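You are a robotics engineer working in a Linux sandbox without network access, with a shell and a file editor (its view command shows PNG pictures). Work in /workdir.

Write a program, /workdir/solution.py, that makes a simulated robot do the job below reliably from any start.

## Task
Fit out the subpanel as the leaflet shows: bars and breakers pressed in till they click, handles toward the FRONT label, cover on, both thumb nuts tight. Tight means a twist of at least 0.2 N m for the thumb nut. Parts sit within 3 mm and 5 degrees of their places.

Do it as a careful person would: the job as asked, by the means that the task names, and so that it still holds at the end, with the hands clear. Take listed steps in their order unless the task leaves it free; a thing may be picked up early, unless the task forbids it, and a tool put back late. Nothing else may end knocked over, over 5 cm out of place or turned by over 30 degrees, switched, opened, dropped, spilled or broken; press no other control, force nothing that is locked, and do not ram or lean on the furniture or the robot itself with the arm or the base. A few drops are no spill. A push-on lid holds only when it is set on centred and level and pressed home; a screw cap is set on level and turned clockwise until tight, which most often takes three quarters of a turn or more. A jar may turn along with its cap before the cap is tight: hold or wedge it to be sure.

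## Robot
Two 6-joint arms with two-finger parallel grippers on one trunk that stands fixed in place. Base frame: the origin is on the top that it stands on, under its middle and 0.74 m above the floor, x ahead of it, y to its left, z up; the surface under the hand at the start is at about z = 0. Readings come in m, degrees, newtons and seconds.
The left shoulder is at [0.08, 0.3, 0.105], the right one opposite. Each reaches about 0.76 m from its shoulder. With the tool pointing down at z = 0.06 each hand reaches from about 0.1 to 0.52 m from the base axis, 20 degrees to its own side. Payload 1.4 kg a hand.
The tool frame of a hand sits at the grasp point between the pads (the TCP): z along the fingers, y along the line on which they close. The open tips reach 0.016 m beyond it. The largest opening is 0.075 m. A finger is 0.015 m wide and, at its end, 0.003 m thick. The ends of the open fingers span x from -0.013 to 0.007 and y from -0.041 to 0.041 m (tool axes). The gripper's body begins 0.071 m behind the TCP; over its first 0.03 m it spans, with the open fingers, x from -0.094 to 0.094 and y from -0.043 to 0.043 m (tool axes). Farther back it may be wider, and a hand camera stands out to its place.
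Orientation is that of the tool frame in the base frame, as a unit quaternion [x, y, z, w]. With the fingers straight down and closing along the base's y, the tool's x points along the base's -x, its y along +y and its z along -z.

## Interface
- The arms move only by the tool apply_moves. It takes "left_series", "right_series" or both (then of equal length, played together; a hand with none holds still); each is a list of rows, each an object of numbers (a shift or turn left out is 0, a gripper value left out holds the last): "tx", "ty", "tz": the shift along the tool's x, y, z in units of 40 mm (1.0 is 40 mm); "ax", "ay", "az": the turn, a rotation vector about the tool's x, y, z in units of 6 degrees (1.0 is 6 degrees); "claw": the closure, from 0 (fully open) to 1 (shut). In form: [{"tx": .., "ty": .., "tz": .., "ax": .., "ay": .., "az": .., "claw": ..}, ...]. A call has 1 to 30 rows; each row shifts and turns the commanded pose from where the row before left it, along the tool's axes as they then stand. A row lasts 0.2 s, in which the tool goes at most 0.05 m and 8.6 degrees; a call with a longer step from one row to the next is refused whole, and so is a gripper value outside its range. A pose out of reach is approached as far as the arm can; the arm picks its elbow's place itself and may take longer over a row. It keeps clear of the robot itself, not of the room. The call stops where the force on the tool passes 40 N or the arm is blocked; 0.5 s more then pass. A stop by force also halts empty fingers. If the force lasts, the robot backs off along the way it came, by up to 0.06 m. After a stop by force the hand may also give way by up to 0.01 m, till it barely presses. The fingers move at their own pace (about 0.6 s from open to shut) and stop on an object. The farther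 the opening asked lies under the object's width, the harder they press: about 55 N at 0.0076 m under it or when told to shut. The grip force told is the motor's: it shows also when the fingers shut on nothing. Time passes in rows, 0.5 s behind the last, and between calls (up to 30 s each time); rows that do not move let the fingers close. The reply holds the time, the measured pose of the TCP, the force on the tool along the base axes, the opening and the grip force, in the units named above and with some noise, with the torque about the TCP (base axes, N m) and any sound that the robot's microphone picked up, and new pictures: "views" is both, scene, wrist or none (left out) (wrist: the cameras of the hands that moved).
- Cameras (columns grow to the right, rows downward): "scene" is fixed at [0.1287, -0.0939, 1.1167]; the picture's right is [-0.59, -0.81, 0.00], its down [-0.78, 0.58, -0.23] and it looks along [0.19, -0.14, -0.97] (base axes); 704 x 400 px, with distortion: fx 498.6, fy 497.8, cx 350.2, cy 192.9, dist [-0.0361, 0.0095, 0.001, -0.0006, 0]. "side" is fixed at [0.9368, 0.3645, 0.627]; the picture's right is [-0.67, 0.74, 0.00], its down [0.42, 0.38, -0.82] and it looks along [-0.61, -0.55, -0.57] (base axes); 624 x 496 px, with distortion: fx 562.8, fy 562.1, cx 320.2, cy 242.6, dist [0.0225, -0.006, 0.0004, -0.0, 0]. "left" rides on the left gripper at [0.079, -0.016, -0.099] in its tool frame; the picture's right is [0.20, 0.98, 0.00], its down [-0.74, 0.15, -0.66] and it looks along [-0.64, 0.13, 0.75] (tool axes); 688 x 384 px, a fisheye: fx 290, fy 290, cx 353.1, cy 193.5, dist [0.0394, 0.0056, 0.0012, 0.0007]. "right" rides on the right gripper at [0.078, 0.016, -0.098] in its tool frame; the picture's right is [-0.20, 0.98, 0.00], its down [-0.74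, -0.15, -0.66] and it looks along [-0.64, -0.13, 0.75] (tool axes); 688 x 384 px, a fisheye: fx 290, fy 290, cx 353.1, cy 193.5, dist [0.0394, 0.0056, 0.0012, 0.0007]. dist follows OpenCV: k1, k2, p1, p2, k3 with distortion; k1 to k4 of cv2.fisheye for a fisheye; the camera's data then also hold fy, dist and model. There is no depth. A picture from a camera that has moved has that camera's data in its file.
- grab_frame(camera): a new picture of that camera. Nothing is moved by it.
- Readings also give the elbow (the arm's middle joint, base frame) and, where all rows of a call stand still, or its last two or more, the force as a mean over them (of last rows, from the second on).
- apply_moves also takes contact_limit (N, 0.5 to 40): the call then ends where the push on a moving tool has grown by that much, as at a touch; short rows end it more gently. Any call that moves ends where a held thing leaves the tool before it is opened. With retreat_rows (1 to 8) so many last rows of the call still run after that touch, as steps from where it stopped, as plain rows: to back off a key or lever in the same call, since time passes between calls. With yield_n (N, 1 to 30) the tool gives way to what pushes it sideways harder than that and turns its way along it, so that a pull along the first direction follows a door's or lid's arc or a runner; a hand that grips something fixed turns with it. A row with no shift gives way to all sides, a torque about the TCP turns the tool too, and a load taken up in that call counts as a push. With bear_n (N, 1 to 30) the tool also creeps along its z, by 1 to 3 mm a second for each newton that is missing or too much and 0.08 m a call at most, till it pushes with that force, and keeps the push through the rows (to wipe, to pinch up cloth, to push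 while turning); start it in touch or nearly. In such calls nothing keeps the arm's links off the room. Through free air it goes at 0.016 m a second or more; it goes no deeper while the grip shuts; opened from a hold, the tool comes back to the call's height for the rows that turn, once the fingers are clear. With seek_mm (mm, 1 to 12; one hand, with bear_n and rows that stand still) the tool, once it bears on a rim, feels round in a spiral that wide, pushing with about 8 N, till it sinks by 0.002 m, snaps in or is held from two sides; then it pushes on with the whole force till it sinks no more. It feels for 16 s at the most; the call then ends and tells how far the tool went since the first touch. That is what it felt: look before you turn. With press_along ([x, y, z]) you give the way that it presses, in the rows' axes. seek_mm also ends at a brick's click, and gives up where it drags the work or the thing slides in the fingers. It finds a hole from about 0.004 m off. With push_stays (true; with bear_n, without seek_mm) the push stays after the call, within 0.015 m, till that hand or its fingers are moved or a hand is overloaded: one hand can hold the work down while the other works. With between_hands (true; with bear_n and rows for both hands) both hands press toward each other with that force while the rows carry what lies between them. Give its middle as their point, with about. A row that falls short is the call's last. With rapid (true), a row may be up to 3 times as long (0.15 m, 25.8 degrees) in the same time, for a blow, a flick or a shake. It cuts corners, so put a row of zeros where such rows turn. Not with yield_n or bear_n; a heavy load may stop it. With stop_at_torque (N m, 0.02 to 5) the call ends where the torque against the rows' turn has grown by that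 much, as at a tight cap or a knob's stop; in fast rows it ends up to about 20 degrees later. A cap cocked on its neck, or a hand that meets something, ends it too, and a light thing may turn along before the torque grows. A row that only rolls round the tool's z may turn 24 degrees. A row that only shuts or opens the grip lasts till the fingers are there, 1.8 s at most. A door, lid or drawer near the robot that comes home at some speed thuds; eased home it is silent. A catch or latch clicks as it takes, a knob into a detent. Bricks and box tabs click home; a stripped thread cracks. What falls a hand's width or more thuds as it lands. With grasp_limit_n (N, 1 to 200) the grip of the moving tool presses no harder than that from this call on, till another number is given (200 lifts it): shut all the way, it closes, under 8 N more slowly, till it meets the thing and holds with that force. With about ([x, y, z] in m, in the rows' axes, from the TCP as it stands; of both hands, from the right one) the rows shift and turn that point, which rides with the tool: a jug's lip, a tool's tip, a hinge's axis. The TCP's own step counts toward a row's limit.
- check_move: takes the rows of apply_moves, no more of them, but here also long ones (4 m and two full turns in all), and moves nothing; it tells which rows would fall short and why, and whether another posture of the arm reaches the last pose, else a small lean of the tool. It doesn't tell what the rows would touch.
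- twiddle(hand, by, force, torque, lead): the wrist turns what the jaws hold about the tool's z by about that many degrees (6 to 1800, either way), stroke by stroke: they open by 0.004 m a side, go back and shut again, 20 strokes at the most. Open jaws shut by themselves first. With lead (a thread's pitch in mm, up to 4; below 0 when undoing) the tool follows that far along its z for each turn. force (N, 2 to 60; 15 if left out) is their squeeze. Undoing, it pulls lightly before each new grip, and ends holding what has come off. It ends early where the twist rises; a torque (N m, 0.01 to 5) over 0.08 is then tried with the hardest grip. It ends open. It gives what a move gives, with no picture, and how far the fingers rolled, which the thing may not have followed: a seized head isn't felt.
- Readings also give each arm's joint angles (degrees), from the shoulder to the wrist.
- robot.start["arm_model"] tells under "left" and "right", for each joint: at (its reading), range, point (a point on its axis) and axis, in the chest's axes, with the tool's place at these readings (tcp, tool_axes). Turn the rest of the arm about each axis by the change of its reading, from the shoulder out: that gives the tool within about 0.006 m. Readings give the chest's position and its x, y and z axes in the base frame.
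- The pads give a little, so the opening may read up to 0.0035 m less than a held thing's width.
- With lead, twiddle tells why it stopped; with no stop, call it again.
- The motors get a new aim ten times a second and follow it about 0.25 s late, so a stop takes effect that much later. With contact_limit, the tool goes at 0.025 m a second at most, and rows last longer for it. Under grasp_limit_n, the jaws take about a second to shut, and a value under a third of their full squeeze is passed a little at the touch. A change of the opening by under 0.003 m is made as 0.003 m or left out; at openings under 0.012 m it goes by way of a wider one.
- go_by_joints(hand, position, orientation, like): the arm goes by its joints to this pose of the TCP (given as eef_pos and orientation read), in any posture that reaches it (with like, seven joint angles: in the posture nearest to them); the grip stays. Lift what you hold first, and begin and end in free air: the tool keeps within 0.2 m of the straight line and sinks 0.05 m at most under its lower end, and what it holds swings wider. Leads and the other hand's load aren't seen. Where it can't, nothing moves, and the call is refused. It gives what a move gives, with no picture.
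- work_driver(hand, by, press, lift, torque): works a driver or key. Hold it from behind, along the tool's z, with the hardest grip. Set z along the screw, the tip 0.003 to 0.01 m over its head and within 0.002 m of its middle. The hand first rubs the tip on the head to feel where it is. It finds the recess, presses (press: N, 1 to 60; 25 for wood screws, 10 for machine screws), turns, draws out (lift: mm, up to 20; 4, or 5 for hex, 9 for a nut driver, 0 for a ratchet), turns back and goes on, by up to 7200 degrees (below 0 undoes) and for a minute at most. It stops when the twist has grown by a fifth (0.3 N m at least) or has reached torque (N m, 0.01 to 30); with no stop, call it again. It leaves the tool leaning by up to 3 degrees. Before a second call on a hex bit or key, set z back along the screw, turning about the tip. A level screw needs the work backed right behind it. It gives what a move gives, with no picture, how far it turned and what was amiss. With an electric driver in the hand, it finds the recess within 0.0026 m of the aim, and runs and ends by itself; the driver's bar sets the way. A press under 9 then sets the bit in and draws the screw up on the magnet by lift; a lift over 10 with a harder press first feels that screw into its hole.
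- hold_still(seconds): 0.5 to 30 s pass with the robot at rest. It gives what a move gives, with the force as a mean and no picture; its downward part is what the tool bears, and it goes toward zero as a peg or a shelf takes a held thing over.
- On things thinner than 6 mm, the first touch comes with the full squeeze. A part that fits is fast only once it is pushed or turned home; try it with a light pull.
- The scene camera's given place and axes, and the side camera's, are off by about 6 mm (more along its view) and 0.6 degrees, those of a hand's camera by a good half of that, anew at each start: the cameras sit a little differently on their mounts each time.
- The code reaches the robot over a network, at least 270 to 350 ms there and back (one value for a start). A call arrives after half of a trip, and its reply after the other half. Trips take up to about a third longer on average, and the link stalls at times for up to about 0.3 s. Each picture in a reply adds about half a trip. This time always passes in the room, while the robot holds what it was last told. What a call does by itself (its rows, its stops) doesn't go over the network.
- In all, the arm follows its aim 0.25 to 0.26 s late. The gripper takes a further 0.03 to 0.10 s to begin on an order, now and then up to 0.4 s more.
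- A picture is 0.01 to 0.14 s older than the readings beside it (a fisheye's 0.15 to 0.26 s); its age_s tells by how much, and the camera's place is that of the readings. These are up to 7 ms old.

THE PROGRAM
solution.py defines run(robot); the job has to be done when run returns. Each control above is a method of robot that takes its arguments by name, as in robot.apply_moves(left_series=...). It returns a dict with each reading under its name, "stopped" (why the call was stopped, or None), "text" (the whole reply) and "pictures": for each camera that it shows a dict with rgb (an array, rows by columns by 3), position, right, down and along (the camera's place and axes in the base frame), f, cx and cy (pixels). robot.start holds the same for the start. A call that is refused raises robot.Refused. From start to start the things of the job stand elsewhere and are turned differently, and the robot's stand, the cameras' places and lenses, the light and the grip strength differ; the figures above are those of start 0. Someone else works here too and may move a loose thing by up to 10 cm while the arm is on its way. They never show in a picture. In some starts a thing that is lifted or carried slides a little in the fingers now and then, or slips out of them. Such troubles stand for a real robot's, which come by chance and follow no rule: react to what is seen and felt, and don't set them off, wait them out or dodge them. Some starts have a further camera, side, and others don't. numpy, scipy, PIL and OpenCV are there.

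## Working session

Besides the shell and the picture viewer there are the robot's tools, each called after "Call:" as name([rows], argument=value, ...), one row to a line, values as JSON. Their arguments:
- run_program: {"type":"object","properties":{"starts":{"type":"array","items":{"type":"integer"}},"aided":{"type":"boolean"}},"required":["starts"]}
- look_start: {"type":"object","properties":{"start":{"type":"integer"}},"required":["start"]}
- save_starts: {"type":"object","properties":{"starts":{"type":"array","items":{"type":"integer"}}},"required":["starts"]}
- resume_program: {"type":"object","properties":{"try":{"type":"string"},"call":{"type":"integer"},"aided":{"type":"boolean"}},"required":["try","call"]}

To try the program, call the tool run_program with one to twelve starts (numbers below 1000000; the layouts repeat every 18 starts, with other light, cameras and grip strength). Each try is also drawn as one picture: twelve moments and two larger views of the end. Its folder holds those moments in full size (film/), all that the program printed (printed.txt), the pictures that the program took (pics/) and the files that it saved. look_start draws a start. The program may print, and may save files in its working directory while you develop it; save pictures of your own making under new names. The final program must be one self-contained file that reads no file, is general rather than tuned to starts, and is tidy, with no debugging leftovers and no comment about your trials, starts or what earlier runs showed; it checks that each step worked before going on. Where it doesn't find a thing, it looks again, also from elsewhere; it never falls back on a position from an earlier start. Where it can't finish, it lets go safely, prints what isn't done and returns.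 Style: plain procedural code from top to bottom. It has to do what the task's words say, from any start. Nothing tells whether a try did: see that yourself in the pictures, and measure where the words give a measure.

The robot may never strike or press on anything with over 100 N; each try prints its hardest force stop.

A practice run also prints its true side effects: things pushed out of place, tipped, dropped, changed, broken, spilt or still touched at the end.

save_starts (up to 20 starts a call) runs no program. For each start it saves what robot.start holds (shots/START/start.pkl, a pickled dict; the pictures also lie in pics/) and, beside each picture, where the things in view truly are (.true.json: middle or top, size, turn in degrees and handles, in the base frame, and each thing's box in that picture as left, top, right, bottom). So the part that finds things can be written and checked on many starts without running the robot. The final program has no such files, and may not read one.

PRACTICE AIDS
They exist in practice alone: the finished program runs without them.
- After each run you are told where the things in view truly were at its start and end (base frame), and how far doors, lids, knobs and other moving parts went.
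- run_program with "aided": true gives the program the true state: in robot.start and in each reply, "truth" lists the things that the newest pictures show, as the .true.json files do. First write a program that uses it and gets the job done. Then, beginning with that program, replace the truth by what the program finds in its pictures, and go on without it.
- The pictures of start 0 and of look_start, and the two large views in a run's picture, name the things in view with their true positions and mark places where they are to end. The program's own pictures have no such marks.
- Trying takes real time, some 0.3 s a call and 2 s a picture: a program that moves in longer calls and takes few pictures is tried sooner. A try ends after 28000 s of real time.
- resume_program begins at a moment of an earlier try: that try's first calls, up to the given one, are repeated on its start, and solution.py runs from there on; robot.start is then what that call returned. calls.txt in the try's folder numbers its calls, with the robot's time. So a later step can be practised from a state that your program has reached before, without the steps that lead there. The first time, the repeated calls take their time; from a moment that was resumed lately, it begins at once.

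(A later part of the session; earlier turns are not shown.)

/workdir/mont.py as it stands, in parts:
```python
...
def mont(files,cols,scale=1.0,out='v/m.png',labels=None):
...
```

Call:
run_program(starts=[88,89,92,94,95,96,97,101])

```text
start 88: the program ran to its end; ended at 1770 s after 658 calls; force stops 0; side effects: none; picture: runs/039_start88/film.png
truly, at the start (base frame, m): subpanel enclosure middle [0.3, -0.282, 0.033], turned -89.0 degrees; panel cover middle [0.494, -0.314, 0.01], turned -91.0 degrees; brass ground bar middle [0.465, -0.08, 0.008], turned -100.0 degrees; silver neutral bar middle [0.459, -0.563, 0.008], turned -108.0 degrees; green double breaker middle [0.358, -0.558, 0.033], turned -88.0 degrees; red twenty amp breaker middle [0.154, -0.08, 0.033], turned -98.0 degrees; red twenty amp breaker middle [0.172, -0.52, 0.033], turned -107.0 degrees; blue fifteen amp breaker middle [0.26, -0.043, 0.033], turned -83.0 degrees; yellow twenty five amp breaker middle [0.374, -0.073, 0.033], turned -86.0 degrees; blue fifteen amp breaker middle [0.328, -0.492, 0.033], turned -78.0 degrees; blue fifteen amp breaker middle [0.172, 0.035, 0.012], turned 156.0 degrees; red twenty amp breaker middle [0.385, -0.027, 0.033], turned -85.0 degrees; yellow twenty five amp breaker middle [0.247, -0.633, 0.033], turned -87.0 degrees; red twenty amp breaker middle [0.381, 0.073, 0.033], turned -104.0 degrees; blue fifteen amp breaker middle [0.397, -0.643, 0.033], turned -86.0 degrees; thumb nut middle [0.486, 0.031, 0.008], turned -99.0 degrees
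truly, at the end (base frame, m): subpanel enclosure middle [0.3, -0.282, 0.033], turned -89.0 degrees; panel cover middle [0.301, -0.282, 0.062], turned -89.0 degrees; brass ground bar middle [0.237, -0.254, 0.038], turned 91.0 degrees; silver neutral bar middle [0.363, -0.311, 0.038], turned -89.0 degrees; green double breaker middle [0.298, -0.155, 0.043], turned -89.0 degrees; red twenty amp breaker middle [0.299, -0.219, 0.043], turned -89.0 degrees; red twenty amp breaker middle [0.301, -0.346, 0.043], turned -89.0 degrees; blue fifteen amp breaker middle [0.299, -0.244, 0.043], turned -89.0 degrees; yellow twenty five amp breaker middle [0.3, -0.27, 0.043], turned -89.0 degrees; blue fifteen amp breaker middle [0.301, -0.32, 0.043], turned -89.0 degrees; blue fifteen amp breaker middle [0.303, -0.422, 0.043], turned -89.0 degrees; red twenty amp breaker middle [0.298, -0.193, 0.043], turned -89.0 degrees; yellow twenty five amp breaker middle [0.302, -0.371, 0.043], turned -89.0 degrees; red twenty amp breaker middle [0.302, -0.397, 0.043], turned -89.0 degrees; blue fifteen amp breaker middle [0.3, -0.295, 0.043], turned -89.0 degrees; thumb nut middle [0.367, -0.431, 0.063], turned 92.0 degrees
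The subpanel is fitted out.

start 89: the program ran to its end; ended at 1837 s after 721 calls; force stops 0; side effects: none; picture: runs/039_start89/film.png
truly, at the start (base frame, m): subpanel enclosure middle [0.247, -0.183, 0.033], turned -89.0 degrees; panel cover middle [0.444, -0.179, 0.01], turned -89.0 degrees; brass ground bar middle [0.405, 0.059, 0.008], turned -103.0 degrees; silver neutral bar middle [0.433, -0.443, 0.008], turned -90.0 degrees; green double breaker middle [0.341, -0.421, 0.025], turned -38.0 degrees; red twenty amp breaker middle [0.211, 0.018, 0.033], turned -86.0 degrees; red twenty amp breaker middle [0.155, -0.397, 0.033], turned -74.0 degrees; blue fifteen amp breaker middle [0.223, 0.066, 0.033], turned -84.0 degrees; yellow twenty five amp breaker middle [0.33, 0.02, 0.033], turned -90.0 degrees; blue fifteen amp breaker middle [0.189, -0.462, 0.033], turned -89.0 degrees; blue fifteen amp breaker middle [0.176, 0.172, 0.033], turned -120.0 degrees; red twenty amp breaker middle [0.326, 0.079, 0.033], turned -104.0 degrees; yellow twenty five amp breaker middle [0.197, -0.51, 0.033], turned -95.0 degrees; red twenty amp breaker middle [0.311, 0.153, 0.033], turned -117.0 degrees; blue fifteen amp breaker middle [0.389, -0.544, 0.033], turned -99.0 degrees; thumb nut middle [0.478, 0.044, 0.008], turned -146.0 degrees
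truly, at the end (base frame, m): subpanel enclosure middle [0.247, -0.183, 0.033], turned -90.0 degrees; panel cover middle [0.246, -0.182, 0.062], turned -89.0 degrees; brass ground bar middle [0.185, -0.153, 0.038], turned -90.0 degrees; silver neutral bar middle [0.309, -0.213, 0.038], turned -89.0 degrees; green double breaker middle [0.246, -0.056, 0.043], turned -89.0 degrees; red twenty amp breaker middle [0.247, -0.12, 0.043], turned -90.0 degrees; red twenty amp breaker middle [0.248, -0.297, 0.043], turned -89.0 degrees; blue fifteen amp breaker middle [0.247, -0.145, 0.043], turned -90.0 degrees; yellow twenty five amp breaker middle [0.247, -0.17, 0.043], turned -90.0 degrees; blue fifteen amp breaker middle [0.247, -0.221, 0.043], turned -89.0 degrees; blue fifteen amp breaker middle [0.247, -0.196, 0.043], turned -90.0 degrees; red twenty amp breaker middle [0.246, -0.094, 0.043], turned -90.0 degrees; yellow twenty five amp breaker middle [0.248, -0.272, 0.043], turned -90.0 degrees; red twenty amp breaker middle [0.248, -0.247, 0.043], turned -90.0 degrees; blue fifteen amp breaker middle [0.248, -0.323, 0.043], turned -89.0 degrees; thumb nut middle [0.182, -0.034, 0.063], turned -95.0 degrees
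Setback: the silver part is not of the colour, or not the way round, that it seemed
Setback: the silver part is not of the colour, or not the way round, that it seemed
The subpanel is fitted out.

start 92: the program ran to its end; ended at 2096 s after 756 calls; force stops 0; side effects: none; picture: runs/039_start92/film.png
truly, at the start (base frame, m): subpanel enclosure middle [0.247, -0.033, 0.033], turned -92.0 degrees; panel cover middle [0.478, -0.073, 0.01], turned -90.0 degrees; brass ground bar middle [0.483, 0.2, 0.008], turned -86.0 degrees; silver neutral bar middle [0.473, -0.316, 0.008], turned -92.0 degrees; green double breaker middle [0.386, -0.308, 0.033], turned -91.0 degrees; red twenty amp breaker middle [0.289, 0.177, 0.033], turned -83.0 degrees; red twenty amp breaker middle [0.276, -0.247, 0.033], turned -89.0 degrees; blue fifteen amp breaker middle [0.172, 0.215, 0.033], turned -100.0 degrees; yellow twenty five amp breaker middle [0.388, 0.17, 0.033], turned -87.0 degrees; blue fifteen amp breaker middle [0.255, -0.305, 0.033], turned -104.0 degrees; blue fifteen amp breaker middle [0.163, 0.278, 0.033], turned -115.0 degrees; red twenty amp breaker middle [0.394, 0.218, 0.033], turned -83.0 degrees; yellow twenty five amp breaker middle [0.25, -0.374, 0.033], turned -99.0 degrees; red twenty amp breaker middle [0.332, 0.335, 0.012], turned 12.0 degrees; blue fifteen amp breaker middle [0.382, -0.365, 0.033], turned -83.0 degrees; thumb nut middle [0.423, 0.302, 0.008], turned -80.0 degrees
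truly, at the end (base frame, m): subpanel enclosure middle [0.247, -0.033, 0.033], turned -92.0 degrees; panel cover middle [0.247, -0.034, 0.062], turned -92.0 degrees; brass ground bar middle [0.186, -0.001, 0.038], turned 88.0 degrees; silver neutral bar middle [0.309, -0.065, 0.038], turned 88.0 degrees; green double breaker middle [0.251, 0.094, 0.043], turned -91.0 degrees; red twenty amp breaker middle [0.25, 0.056, 0.043], turned -91.0 degrees; red twenty amp breaker middle [0.244, -0.148, 0.043], turned -91.0 degrees; blue fifteen amp breaker middle [0.249, 0.005, 0.043], turned -91.0 degrees; yellow twenty five amp breaker middle [0.248, -0.021, 0.043], turned -92.0 degrees; blue fifteen amp breaker middle [0.246, -0.071, 0.043], turned -92.0 degrees; blue fifteen amp breaker middle [0.247, -0.046, 0.043], turned -92.0 degrees; red twenty amp breaker middle [0.249, 0.03, 0.043], turned -92.0 degrees; yellow twenty five amp breaker middle [0.245, -0.122, 0.043], turned -91.0 degrees; red twenty amp breaker middle [0.246, -0.097, 0.043], turned -92.0 degrees; blue fifteen amp breaker middle [0.243, -0.173, 0.043], turned -91.0 degrees; thumb nut middle [0.188, 0.119, 0.063], turned -138.0 degrees
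Setback: the fingers did not get round the part
Setback: the red part is not seen where it should be
The subpanel is fitted out.

start 94: the program ran to its end; ended at 1962 s after 748 calls; force stops 0; side effects: none; picture: runs/039_start94/film.png
truly, at the start (base frame, m): subpanel enclosure middle [0.25, -0.283, 0.033], turned -88.0 degrees; panel cover middle [0.445, -0.29, 0.01], turned -90.0 degrees; brass ground bar middle [0.395, -0.038, 0.005], turned -62.0 degrees; silver neutral bar middle [0.513, -0.528, 0.008], turned -108.0 degrees; green double breaker middle [0.352, -0.536, 0.033], turned -97.0 degrees; red twenty amp breaker middle [0.214, -0.072, 0.033], turned -80.0 degrees; red twenty amp breaker middle [0.242, -0.493, 0.033], turned -83.0 degrees; blue fifteen amp breaker middle [0.12, -0.075, 0.033], turned -80.0 degrees; yellow twenty five amp breaker middle [0.317, -0.074, 0.033], turned -89.0 degrees; blue fifteen amp breaker middle [0.122, -0.559, 0.033], turned -97.0 degrees; blue fifteen amp breaker middle [0.173, -0.022, 0.033], turned -92.0 degrees; red twenty amp breaker middle [0.316, -0.027, 0.033], turned -82.0 degrees; yellow twenty five amp breaker middle [0.153, -0.635, 0.033], turned -87.0 degrees; red twenty amp breaker middle [0.272, 0.041, 0.033], turned -108.0 degrees; blue fifteen amp breaker middle [0.26, -0.622, 0.033], turned -83.0 degrees; thumb nut middle [0.454, 0.004, 0.008], turned -110.0 degrees
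truly, at the end (base frame, m): subpanel enclosure middle [0.25, -0.283, 0.033], turned -88.0 degrees; panel cover middle [0.251, -0.283, 0.062], turned -88.0 degrees; brass ground bar middle [0.187, -0.256, 0.038], turned 92.0 degrees; silver neutral bar middle [0.314, -0.31, 0.038], turned -87.0 degrees; green double breaker middle [0.245, -0.156, 0.043], turned -88.0 degrees; red twenty amp breaker middle [0.247, -0.194, 0.043], turned -87.0 degrees; red twenty amp breaker middle [0.255, -0.397, 0.043], turned -88.0 degrees; blue fifteen amp breaker middle [0.252, -0.321, 0.043], turned -88.0 degrees; yellow twenty five amp breaker middle [0.25, -0.27, 0.043], turned -87.0 degrees; blue fifteen amp breaker middle [0.251, -0.296, 0.043], turned -88.0 degrees; blue fifteen amp breaker middle [0.249, -0.245, 0.043], turned -87.0 degrees; red twenty amp breaker middle [0.248, -0.22, 0.043], turned -87.0 degrees; yellow twenty five amp breaker middle [0.254, -0.372, 0.043], turned -88.0 degrees; red twenty amp breaker middle [0.253, -0.346, 0.043], turned -88.0 degrees; blue fifteen amp breaker middle [0.256, -0.423, 0.043], turned -88.0 degrees; thumb nut middle [0.18, -0.136, 0.063], turned 137.0 degrees
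Setback: a part has slipped out of the fingers
The subpanel is fitted out.

start 95: the program ran to its end; ended at 1791 s after 700 calls; force stops 0; side effects: none; picture: runs/039_start95/film.png
truly, at the start (base frame, m): subpanel enclosure middle [0.28, -0.284, 0.033], turned -94.0 degrees; panel cover middle [0.495, -0.29, 0.01], turned -90.0 degrees; brass ground bar middle [0.484, 0.005, 0.008], turned -77.0 degrees; silver neutral bar middle [0.476, -0.558, 0.008], turned -73.0 degrees; green double breaker middle [0.401, -0.526, 0.025], turned -102.0 degrees; red twenty amp breaker middle [0.259, -0.074, 0.033], turned -90.0 degrees; red twenty amp breaker middle [0.161, -0.508, 0.033], turned -58.0 degrees; blue fifteen amp breaker middle [0.271, -0.022, 0.033], turned -85.0 degrees; yellow twenty five amp breaker middle [0.366, -0.083, 0.033], turned -90.0 degrees; blue fifteen amp breaker middle [0.274, -0.535, 0.033], turned -104.0 degrees; blue fifteen amp breaker middle [0.166, -0.02, 0.033], turned -64.0 degrees; red twenty amp breaker middle [0.382, -0.036, 0.033], turned -86.0 degrees; yellow twenty five amp breaker middle [0.234, -0.603, 0.033], turned -95.0 degrees; red twenty amp breaker middle [0.351, 0.054, 0.033], turned -113.0 degrees; blue fifteen amp breaker middle [0.391, -0.615, 0.033], turned -88.0 degrees; thumb nut middle [0.436, 0.024, 0.008], turned 48.0 degrees
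truly, at the end (base frame, m): subpanel enclosure middle [0.28, -0.284, 0.033], turned -94.0 degrees; panel cover middle [0.279, -0.284, 0.062], turned -94.0 degrees; brass ground bar middle [0.22, -0.25, 0.038], turned 86.0 degrees; silver neutral bar middle [0.339, -0.318, 0.038], turned 86.0 degrees; green double breaker middle [0.288, -0.157, 0.043], turned -94.0 degrees; red twenty amp breaker middle [0.286, -0.195, 0.043], turned -94.0 degrees; red twenty amp breaker middle [0.272, -0.398, 0.043], turned -94.0 degrees; blue fifteen amp breaker middle [0.282, -0.246, 0.043], turned -94.0 degrees; yellow twenty five amp breaker middle [0.28, -0.271, 0.043], turned -94.0 degrees; blue fifteen amp breaker middle [0.27, -0.423, 0.043], turned -94.0 degrees; blue fifteen amp breaker middle [0.279, -0.297, 0.043], turned -94.0 degrees; red twenty amp breaker middle [0.284, -0.221, 0.043], turned -94.0 degrees; yellow twenty five amp breaker middle [0.273, -0.373, 0.043], turned -94.0 degrees; red twenty amp breaker middle [0.275, -0.347, 0.043], turned -94.0 degrees; blue fifteen amp breaker middle [0.277, -0.322, 0.043], turned -95.0 degrees; thumb nut middle [0.226, -0.13, 0.063], turned -71.0 degrees
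Setback: the silver part is not of the colour, or not the way round, that it seemed
The subpanel is fitted out.

start 96: the program ran to its end; ended at 2434 s after 898 calls; force stops 0; side effects: none; picture: runs/039_start96/film.png
truly, at the start (base frame, m): subpanel enclosure middle [0.238, -0.197, 0.033], turned -91.0 degrees; panel cover middle [0.44, -0.191, 0.01], turned -89.0 degrees; brass ground bar middle [0.408, 0.063, 0.008], turned -95.0 degrees; silver neutral bar middle [0.414, -0.45, 0.008], turned -89.0 degrees; green double breaker middle [0.35, -0.438, 0.033], turned -91.0 degrees; red twenty amp breaker middle [0.231, 0.019, 0.033], turned -89.0 degrees; red twenty amp breaker middle [0.218, -0.4, 0.033], turned -90.0 degrees; blue fifteen amp breaker middle [0.194, 0.084, 0.033], turned -97.0 degrees; yellow twenty five amp breaker middle [0.334, 0.031, 0.033], turned -88.0 degrees; blue fifteen amp breaker middle [0.233, -0.452, 0.033], turned -110.0 degrees; blue fifteen amp breaker middle [0.227, 0.178, 0.033], turned -99.0 degrees; red twenty amp breaker middle [0.31, 0.086, 0.033], turned -95.0 degrees; yellow twenty five amp breaker middle [0.125, -0.468, 0.033], turned -59.0 degrees; red twenty amp breaker middle [0.408, 0.146, 0.033], turned -76.0 degrees; blue fifteen amp breaker middle [0.404, -0.525, 0.033], turned -82.0 degrees; thumb nut middle [0.458, 0.016, 0.008], turned -88.0 degrees
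truly, at the end (base frame, m): subpanel enclosure middle [0.238, -0.197, 0.033], turned -91.0 degrees; panel cover middle [0.238, -0.197, 0.062], turned -92.0 degrees; brass ground bar middle [0.177, -0.165, 0.038], turned -92.0 degrees; silver neutral bar middle [0.299, -0.229, 0.038], turned -91.0 degrees; green double breaker middle [0.241, -0.07, 0.043], turned -91.0 degrees; red twenty amp breaker middle [0.239, -0.134, 0.043], turned -91.0 degrees; red twenty amp breaker middle [0.235, -0.311, 0.043], turned -92.0 degrees; blue fifteen amp breaker middle [0.239, -0.159, 0.043], turned -91.0 degrees; yellow twenty five amp breaker middle [0.238, -0.184, 0.043], turned -91.0 degrees; blue fifteen amp breaker middle [0.237, -0.235, 0.043], turned -92.0 degrees; blue fifteen amp breaker middle [0.237, -0.21, 0.043], turned -93.0 degrees; red twenty amp breaker middle [0.24, -0.108, 0.043], turned -92.0 degrees; yellow twenty five amp breaker middle [0.236, -0.286, 0.043], turned -93.0 degrees; red twenty amp breaker middle [0.236, -0.26, 0.043], turned -92.0 degrees; blue fifteen amp breaker middle [0.234, -0.337, 0.043], turned -91.0 degrees; thumb nut middle [0.298, -0.349, 0.063], turned 42.0 degrees
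Setback: a pose is out of reach
Setback: a part has slipped out of the fingers
The subpanel is fitted out.

start 97: the program ran to its end; ended at 2347 s after 850 calls; force stops 0; side effects: none; picture: runs/039_start97/film.png
truly, at the start (base frame, m): subpanel enclosure middle [0.264, -0.193, 0.033], turned -94.0 degrees; panel cover middle [0.483, -0.202, 0.01], turned -90.0 degrees; brass ground bar middle [0.469, 0.075, 0.005], turned -76.0 degrees; silver neutral bar middle [0.454, -0.433, 0.008], turned -103.0 degrees; green double breaker middle [0.373, -0.434, 0.033], turned -88.0 degrees; red twenty amp breaker middle [0.239, 0.012, 0.033], turned -96.0 degrees; red twenty amp breaker middle [0.261, -0.41, 0.033], turned -98.0 degrees; blue fifteen amp breaker middle [0.278, 0.073, 0.033], turned -107.0 degrees; yellow twenty five amp breaker middle [0.35, 0.015, 0.033], turned -86.0 degrees; blue fifteen amp breaker middle [0.265, -0.455, 0.033], turned -90.0 degrees; blue fifteen amp breaker middle [0.268, 0.154, 0.033], turned -122.0 degrees; red twenty amp breaker middle [0.38, 0.075, 0.033], turned -90.0 degrees; yellow twenty five amp breaker middle [0.223, -0.523, 0.012], turned 86.0 degrees; red twenty amp breaker middle [0.383, 0.144, 0.033], turned -73.0 degrees; blue fifteen amp breaker middle [0.413, -0.526, 0.012], turned -169.0 degrees; thumb nut middle [0.542, 0.015, 0.008], turned -93.0 degrees
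truly, at the end (base frame, m): subpanel enclosure middle [0.264, -0.192, 0.033], turned -94.0 degrees; panel cover middle [0.265, -0.193, 0.062], turned -94.0 degrees; brass ground bar middle [0.205, -0.158, 0.038], turned 86.0 degrees; silver neutral bar middle [0.324, -0.227, 0.038], turned 86.0 degrees; green double breaker middle [0.273, -0.066, 0.043], turned -94.0 degrees; red twenty amp breaker middle [0.269, -0.129, 0.043], turned -94.0 degrees; red twenty amp breaker middle [0.271, -0.104, 0.043], turned -94.0 degrees; blue fifteen amp breaker middle [0.267, -0.154, 0.043], turned -94.0 degrees; yellow twenty five amp breaker middle [0.265, -0.18, 0.043], turned -95.0 degrees; blue fifteen amp breaker middle [0.263, -0.205, 0.043], turned -94.0 degrees; blue fifteen amp breaker middle [0.262, -0.23, 0.043], turned -94.0 degrees; red twenty amp breaker middle [0.26, -0.256, 0.043], turned -94.0 degrees; yellow twenty five amp breaker middle [0.258, -0.281, 0.043], turned -94.0 degrees; red twenty amp breaker middle [0.256, -0.306, 0.043], turned -95.0 degrees; blue fifteen amp breaker middle [0.254, -0.332, 0.044], turned -94.0 degrees; thumb nut middle [0.211, -0.038, 0.063], turned -150.0 degrees
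Setback: the fingers did not get round the part
Setback: the blue part is not seen where it should be
The subpanel is fitted out.

start 101: the program ran to its end; ended at 5843 s after 1705 calls; force stops 0; side effects: none; picture: runs/039_start101/film.png
truly, at the start (base frame, m): subpanel enclosure middle [0.236, -0.282, 0.033], turned -89.0 degrees; panel cover middle [0.445, -0.29, 0.01], turned -90.0 degrees; brass ground bar middle [0.416, -0.047, 0.008], turned -97.0 degrees; silver neutral bar middle [0.393, -0.523, 0.008], turned -71.0 degrees; green double breaker middle [0.311, -0.546, 0.033], turned -90.0 degrees; red twenty amp breaker middle [0.216, -0.078, 0.033], turned -88.0 degrees; red twenty amp breaker middle [0.106, -0.508, 0.033], turned -81.0 degrees; blue fifteen amp breaker middle [0.109, -0.021, 0.033], turned -73.0 degrees; yellow twenty five amp breaker middle [0.339, -0.081, 0.033], turned -86.0 degrees; blue fifteen amp breaker middle [0.214, -0.541, 0.012], turned -88.0 degrees; blue fifteen amp breaker middle [0.229, 0.08, 0.012], turned 55.0 degrees; red twenty amp breaker middle [0.316, -0.023, 0.033], turned -109.0 degrees; yellow twenty five amp breaker middle [0.183, -0.617, 0.033], turned -90.0 degrees; red twenty amp breaker middle [0.39, 0.042, 0.033], turned -86.0 degrees; blue fifteen amp breaker middle [0.393, -0.632, 0.033], turned -81.0 degrees; thumb nut middle [0.469, -0.002, 0.008], turned -118.0 degrees
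truly, at the end (base frame, m): subpanel enclosure middle [0.236, -0.282, 0.033], turned -89.0 degrees; panel cover middle [0.445, -0.29, 0.01], turned -90.0 degrees; brass ground bar middle [0.173, -0.253, 0.038], turned -89.0 degrees; silver neutral bar middle [0.298, -0.311, 0.038], turned -89.0 degrees; green double breaker middle [0.375, -0.543, 0.033], turned 40.0 degrees; red twenty amp breaker middle [0.239, -0.16, 0.033], turned 1.0 degrees; red twenty amp breaker middle [0.238, -0.397, 0.043], turned -89.0 degrees; blue fifteen amp breaker middle [0.238, -0.422, 0.043], turned -90.0 degrees; yellow twenty five amp breaker middle [0.235, -0.27, 0.043], turned -89.0 degrees; blue fifteen amp breaker middle [0.214, -0.541, 0.012], turned -88.0 degrees; blue fifteen amp breaker middle [0.229, 0.08, 0.012], turned 55.0 degrees; red twenty amp breaker middle [0.235, -0.219, 0.043], turned -89.0 degrees; yellow twenty five amp breaker middle [0.237, -0.371, 0.043], turned -89.0 degrees; red twenty amp breaker middle [0.39, 0.042, 0.033], turned -86.0 degrees; blue fifteen amp breaker middle [0.393, -0.632, 0.033], turned -81.0 degrees; thumb nut middle [0.469, -0.002, 0.008], turned -118.0 degrees
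Setback: a part has slipped out of the fingers
Setback: the red part is not seen where it should be
Setback: the red part is not seen where it should be
Setback: the red part is not seen where it should be
Setback: the red part is not seen where it should be
Setback: a part has slipped out of the fingers
Setback: the arm did not get to where it was sent
Setback: a part has slipped out of the fingers
Setback: the red part is not seen where it should be
Setback: the red part is not seen where it should be
Setback: the red part is not seen where it should be
Setback: the red part is not seen where it should be
Setback: the arm did not get to where it was sent
Setback: the arm did not get to where it was sent
Setback: the arm did not get to where it was sent
Setback: something is in the way of the green part
Setback: something is in the way of the green part
Setback: something is in the way of the green part
Setback: something is in the way of the green part
Setback: something is in the way of the green part
Setback: something is in the way of the green part
Setback: something is in the way of the green part
Setback: something is in the way of the green part
Setback: something is in the way of the green part
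Setback: something is in the way of the green part
Setback: something is in the way of the green part
Setback: something is in the way of the green part
Setback: something is in the way of the green part
Setback: something is in the way of the green part
Setback: something is in the way of the green part
Not done: green, red, blue, blue, blue, red, cover, nut, nut
```

```bash
cd /workdir && ls runs/039_start101 runs/039_start101/film; ls runs/039_start101/pics | wc -l; sed -n 1,5p runs/039_start101/calls.txt | cut -c1-300; grep -n "scene" runs/039_start101/calls.txt | cut -c1-100 | head -40; cat src/67_fallen.py
```

```text
runs/039_start101:
calls.txt
film
film.png
pics
printed.txt
solution.py

runs/039_start101/film:
00_0s.png
01_228s.png
02_723s.png
03_1260s.png
04_2159s.png
05_2716s.png
06_3679s.png
07_4176s.png
08_4587s.png
09_4912s.png
10_5470s.png
11_5843s.png
1358
1 1.2 s go_by_joints
2 8.1 s apply_moves
3 9.3 s apply_moves
4 10.3 s go_by_joints
5 17.3 s apply_moves
# ---------------------------------------------------------------- finding a part that has fallen onto other things
# It may lie in any pose, so many poses are tried, and improved, against several views at once.

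TUMBLED = spread(2, 2, 2, 3, 3, 3)


def aspect(picture, shape, turn, random):
    """How a shape looks when turned so: points on its faces, with colour and area, and points on its edges."""
    distance = 0.15 + 2 * shape["radius"]
    pose = shift(z=distance) @ turn @ shift(*-shape["middle"])
    frame, background = {"shape": shape}, {"table": shift(z=9.0) @ DOWN, "bodies": []}
    rays = np.c_[random.uniform(-1, 1, (2500, 2)) * shape["radius"], np.full(2500, distance)]
    rays /= norm(rays, axis=1, keepdims=True)
    depth, body, _, colour, _ = cast({**background, "bodies": [(frame, pose)]}, rays)
    hits = np.flatnonzero(body == 0)
    share = (colour[hits, :1] == colour[hits, 0]).sum(1) ** 0.5
    chosen = random.choice(len(hits), 48, p=1 / share / (1 / share).sum())
    areas = share[chosen] / share[chosen].sum() * 4 * len(hits) / len(rays)
    chosen, edges = hits[chosen], outline(picture, background, frame, pose, 1.5)
    rim = random.choice(len(edges["points"]), 64, len(edges["points"]) < 64)
    return {"way": turn[Z, :3], "faces": transform(inv(pose), rays[chosen] * depth[chosen, None]), "areas": areas,
            "colours": colour[chosen], "edges": edges["points"][rim], "across": edges["across"][rim] @ turn[:2, :3],
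            "length": len(edges["points"]) * 1.5 * distance / picture["f"] / shape["radius"]}


def aspects_of(picture, shape):
    """The aspects of a shape from all round, with its colours numbered. Areas and lengths go by its radius."""
    random, steps = np.random.default_rng(0), np.arange(0.5, 160)
    turns = spin(X, np.degrees(np.arccos(1 - steps / 80))) @ spin(Z, 137.5 * steps)
    every = [aspect(picture, shape, turn, random) for turn in turns]
    aspects = {key: np.array([one[key] for one in every]) for key in every[0]}
    palette, numbers = np.unique(aspects["colours"].reshape(-1, 3), axis=0, return_inverse=True)
    return {**aspects, "palette": palette, "colours": numbers.reshape(len(turns), -1), "shape": shape}


def blurred(view, palette, blur):
    """A view with the merit of each colour, and the slope of the brightness, at every pixel and at this blur."""
    merits = [(view["odd"] - 1.6 * misfit(view["seen"], colour)) * view["shown"] for colour in palette]
    merits = [cv2.GaussianBlur(np.float32(sharp).reshape(view["size"]), (0, 0), blur / 2).ravel() for sharp in merits]
    slopes = colour_slopes({"rgb": view["picture"]["rgb"]}, blur).reshape(-1, 2, 4)[..., :3].sum(-1)
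    return {**view, "merits": np.array(merits), "slopes": slopes}


def meet_view(view, points):
    """The pixels of points given in the camera's frame, their numbers in the view, and which of them would show."""
    pixels = project(view["picture"], points)
    numbers = np.where(in_picture(view["picture"], pixels, 1), np.rint(pixels).astype(int) @ (1, view["size"][1]), 0)
    return pixels, numbers, view["shown"][numbers] & (norm(points, axis=-1) < view["depth"][numbers] + 0.004)


def agreement(view, aspects, poses):
    """For each pose of a part: how far its colours explain a blurred view, and its edges are found there."""
    poses = inv(view["eye"]) @ poses
    ways = np.einsum("ki,kij->kj", transform(poses, [aspects["shape"]["middle"]])[:, 0], poses[:, :3, :3])
    k = (ways @ aspects["way"].T).argmax(1)
    _, numbers, shows = meet_view(view, transform(poses, aspects["faces"][k]))
    explained = (view["merits"][aspects["colours"][k], numbers] * shows * aspects["areas"][k]).sum(1)
    pixels, numbers, shows = meet_view(view, transform(poses, aspects["edges"][k]))
    across = project(view["picture"], transform(poses, aspects["edges"][k] + 0.001 * aspects["across"][k])) - pixels
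    slopes = view["slopes"][numbers]
    sharpness = np.abs((slopes * across).sum(-1)) / (norm(across, axis=-1) + 1e-9)
    found = np.minimum(sharpness / 0.3, 1) * (sharpness / (norm(slopes, axis=-1) + 1e-9)) ** 4
    return explained + ((0.14 * found - 0.04) * shows).mean(1) * aspects["length"][k]


def pose_scores(views, aspects, poses):
    return np.concatenate([np.mean([agreement(view, aspects, some) for view in views], 0)
                           for some in np.array_split(poses, len(poses) // 1000 + 1)])


def random_turns(random, sigmas):
    """Pure turns, each by a random rotation vector of about this size in degrees."""
    turns = np.tile(np.eye(4), (len(sigmas), 1, 1))
    turns[:, :3, :3] = Rotation.from_rotvec(random.normal(size=(len(sigmas), 3)) * sigmas, degrees=True).as_matrix()
    return turns


def first_poses(views, aspects, part, place, random):
    """Poses around a place that rest on what is known there.

    Some are any way round, with the part's most telling colour where the views show it; some are much as it last was.
    """
    colour = PAINT.get(part["kind"], part["shape"]["solids"][0]["colour"])
    spots = places_around(place, 0.14, 0.004)
    spots = np.concatenate([np.c_[spots, np.full(len(spots), z)] for z in np.arange(0.002, 0.12, 0.004)])
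    votes = np.zeros(len(spots))
    for view in views:
        _, numbers, shows = meet_view(view, transform(inv(view["eye"]), spots))
        votes += np.maximum(blurred(view, [colour], 3)["merits"][0, numbers], -0.3) * shows
    spots = spots[np.argsort(-votes)]
    marks = aspects["faces"][(aspects["palette"][aspects["colours"]] == colour).all(-1)]
    points, heights = random.choice(aspects["faces"].reshape(-1, 3), 150), map_things()
    lowest, highest, poses = -widen(-heights, 0.004), widen(heights, 0.008), []
    for _ in range(20):
        marked = (shift(*spots[(600 * random.random(2000) ** 2).astype(int)].T)
                  @ random_turns(random, np.full((2000, 3), 500)) @ shift(*-random.choice(marks, 2000).T))
        poses += [marked[(headroom(lowest, marked, points) > -0.007) & (headroom(highest, marked, points) < 0.008)]]
        moves = shift(*(place - where(part)[:2, 3] + 0.05 * random.normal(size=(400, 2))).T)
        poses += [moves @ where(part) @ random_turns(random, np.tile((18, 8, 15), (400, 1)))]
        poses[-1][:, Z, 3] -= headroom(heights, poses[-1], points)
    return np.concatenate(poses)


def likeliest_pose(views, part, place):
    """The pose of a lost part, around a place, that suits the views best; and its score."""
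    random, shape = np.random.default_rng(len(room["refuted"])), part["shape"]
    aspects = aspects_of(views[-1]["picture"], shape)
    poses = first_poses(views, aspects, part, place, random)
    for count, variants, rounds, blur in ((400, 8, 4, 5), (130, 12, 6, 3), (40, 20, 8, 2), (10, 40, 10, 1.3)):
        soft = [blurred(view, aspects["palette"], blur) for view in views]
        poses = poses[np.argsort(-pose_scores(soft, aspects, poses))[:count]]
        for _ in range(rounds):
            sizes = 0.0012 * blur * random.random((count * variants, 1)) * (random.random((count * variants, 6)) < 0.5)
            sizes[::variants] = 0
            pivots = shift(*random.choice(shape["points"], len(sizes)).T)
            turns = pivots @ random_turns(random, np.degrees(sizes[:, 3:] / shape["radius"])) @ inv(pivots)
            tries = np.repeat(poses, variants, 0) @ shift(*random.normal(0, sizes[:, :3]).T) @ turns
            scores = pose_scores(soft, aspects, tries).reshape(count, variants)
            poses = tries[np.arange(count) * variants + scores.argmax(1)]
    return poses[scores.max(1).argmax()], scores.max()
```

View /workdir/runs/039_start101/film.png

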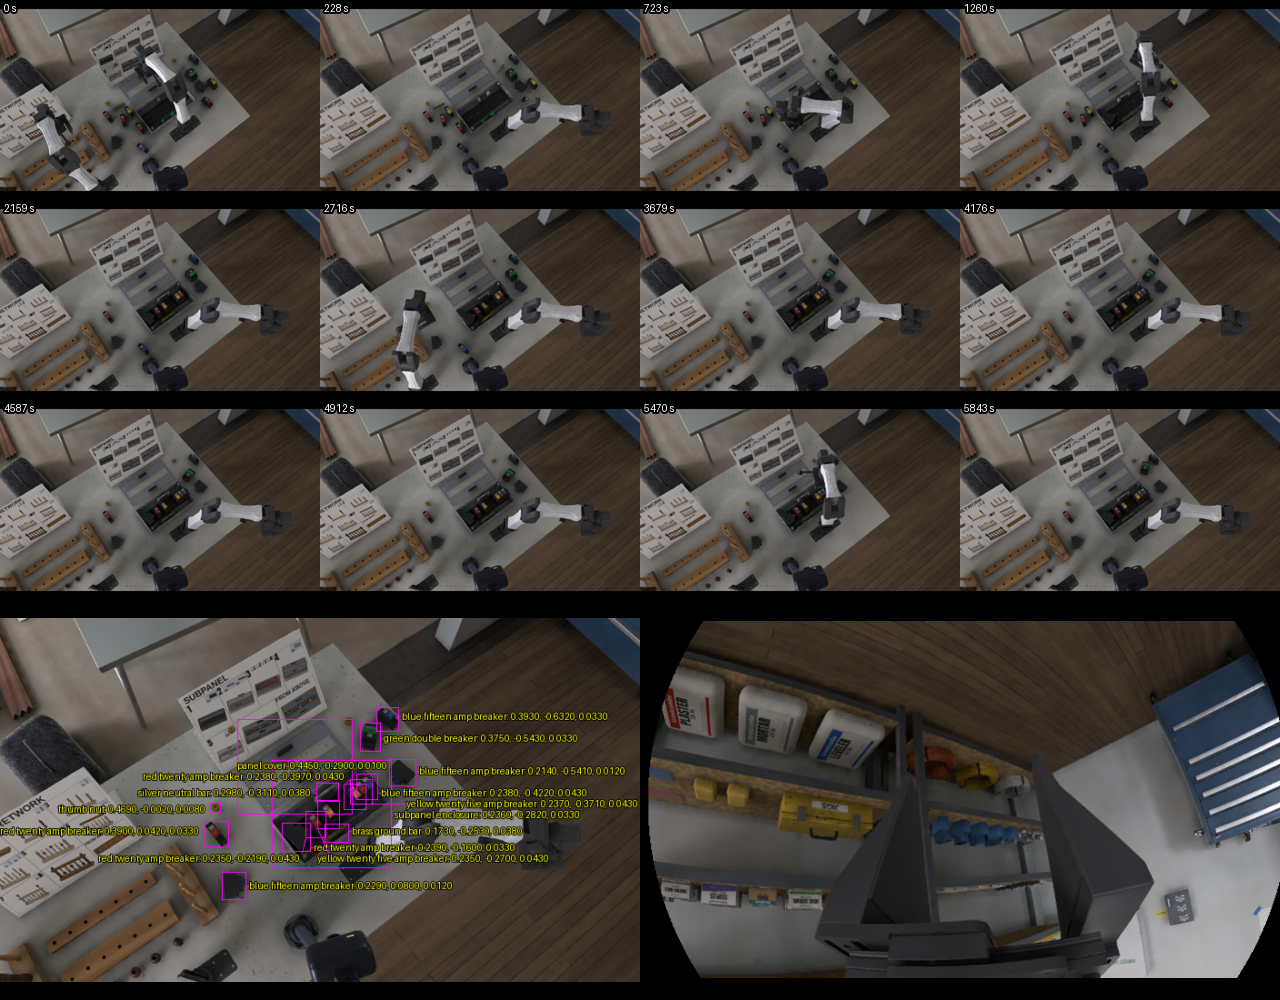

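```bash
cd /workdir && ls runs/039_start101/pics | sed -n 20,26p; cat runs/039_start101/pics/0?5_right.json | head -c 900; echo; ls runs/039_start101/pics/*scene.png | xargs -n1 basename | tr '\n' ' '; echo; grep -n "grab_frame" runs/039_start101/calls.txt | cut -d: -f2 | tr '\n' ';'
```

```text
028_right.png
032_right.json
032_right.png
035_right.json
035_right.png
038_right.json
038_right.png
{"position": [0.0872, -0.1152, 0.2598], "right": [-0.9064, 0.4224, -0.0052], "down": [0.3014, 0.6553, 0.6925], "along": [0.2959, 0.6261, -0.7214], "f": 290.0, "cx": 353.1, "cy": 193.5, "fy": 290.0, "dist": [0.0394, 0.0056, 0.0012, 0.0007], "model": "fisheye", "age_s": 0.212}{"position": [0.2141, -0.142, 0.2312], "right": [-0.4899, 0.871, 0.0365], "down": [0.5196, 0.258, 0.8146], "along": [0.7, 0.418, -0.5789], "f": 290.0, "cx": 353.1, "cy": 193.5, "fy": 290.0, "dist": [0.0394, 0.0056, 0.0012, 0.0007], "model": "fisheye", "age_s": 0.181}
000_scene.png 009_scene.png 070_scene.png 075_scene.png 1031_scene.png 1111_scene.png 1121_scene.png 1155_scene.png 1165_scene.png 1198_scene.png 1208_scene.png 1241_scene.png 1251_scene.png 1284_scene.png 1299_scene.png 1332_scene.png 1347_scene.png 1381_scene.png 1395_scene.png 1428_scene.png 1498_scene.png 156_scene.png 1582_scene.png 187_scene.png 195_scene.png 225_scene.png 236_scene.png 266_scene.png 274_scene.png 304_scene.png 315_scene.png 352_scene.png 426_scene.png 512_scene.png 640_scene.png 677_scene.png 693_scene.png 727_scene.png 798_scene.png 885_scene.png 930_scene.png 965_scene.png 
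7 18.9 s grab_frame;49 213.3 s grab_frame;53 228.8 s grab_frame;125 386.5 s grab_frame;152 490.6 s grab_frame;160 513.5 s grab_frame;187 617.8 s grab_frame;198 646.6 s grab_frame;226 750.5 s grab_frame;234 773.8 s grab_frame;262 885.8 s grab_frame;273 921.1 s grab_frame;308 1072.8 s grab_frame;378 1379.0 s grab_frame;461 1686.8 s grab_frame;587 1943.5 s grab_frame;623 2088.7 s grab_frame;639 2159.1 s grab_frame;672 2292.0 s grab_frame;741 2578.3 s grab_frame;826 2873.7 s grab_frame;871 2981.9 s grab_frame;906 3122.9 s grab_frame;971 3397.0 s grab_frame;1050 3678.6 s grab_frame;1060 3706.8 s grab_frame;1094 3841.4 s grab_frame;1104 3877.6 s grab_frame;1137 4010.4 s grab_frame;1147 4044.6 s grab_frame;1180 4176.4 s grab_frame;1190 4210.1 s grab_frame;1223 4341.2 s grab_frame;1238 4399.1 s grab_frame;1271 4529.6 s grab_frame;1286 4587.4 s grab_frame;1320 4723.1 s grab_frame;1334 4778.4 s grab_frame;1367 4911.8 s grab_frame;1436 5195.9 s grab_frame;1519 5484.7 s grab_frame;
```

```bash
cd /workdir && cat > dev/ps.py <<'EOF'
# contact sheet of a try's pictures:  python dev/ps.py RUN:START lo hi [cols] [zoom] [step]
import glob,cv2,sys,os,numpy as np
sys.path.insert(0,'/workdir');from mont import mont
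r,s=sys.argv[1].split(':');lo,hi=int(sys.argv[2]),int(sys.argv[3]);A=sys.argv[4:]+[None]*3
F=sorted(glob.glob(f'/workdir/runs/{int(r):03d}_start{s}/pics/*.png'),key=lambda f:int(os.path.basename(f).split('_')[0]))
F=[f for f in F if lo<=int(os.path.basename(f).split('_')[0])<=hi][::int(A[2] or 1)]
ims=[cv2.resize((255*(cv2.imread(f)/255.)**.7).astype(np.uint8),(688,384)) for f in F]
mont(ims,int(A[0] or 4),float(A[1] or .5),'/workdir/v/m1.png',[os.path.basename(f)[:-4] for f in F])
EOF
python dev/ps.py 039:101 138 198 4 0.52
```

```text
(no output)
```

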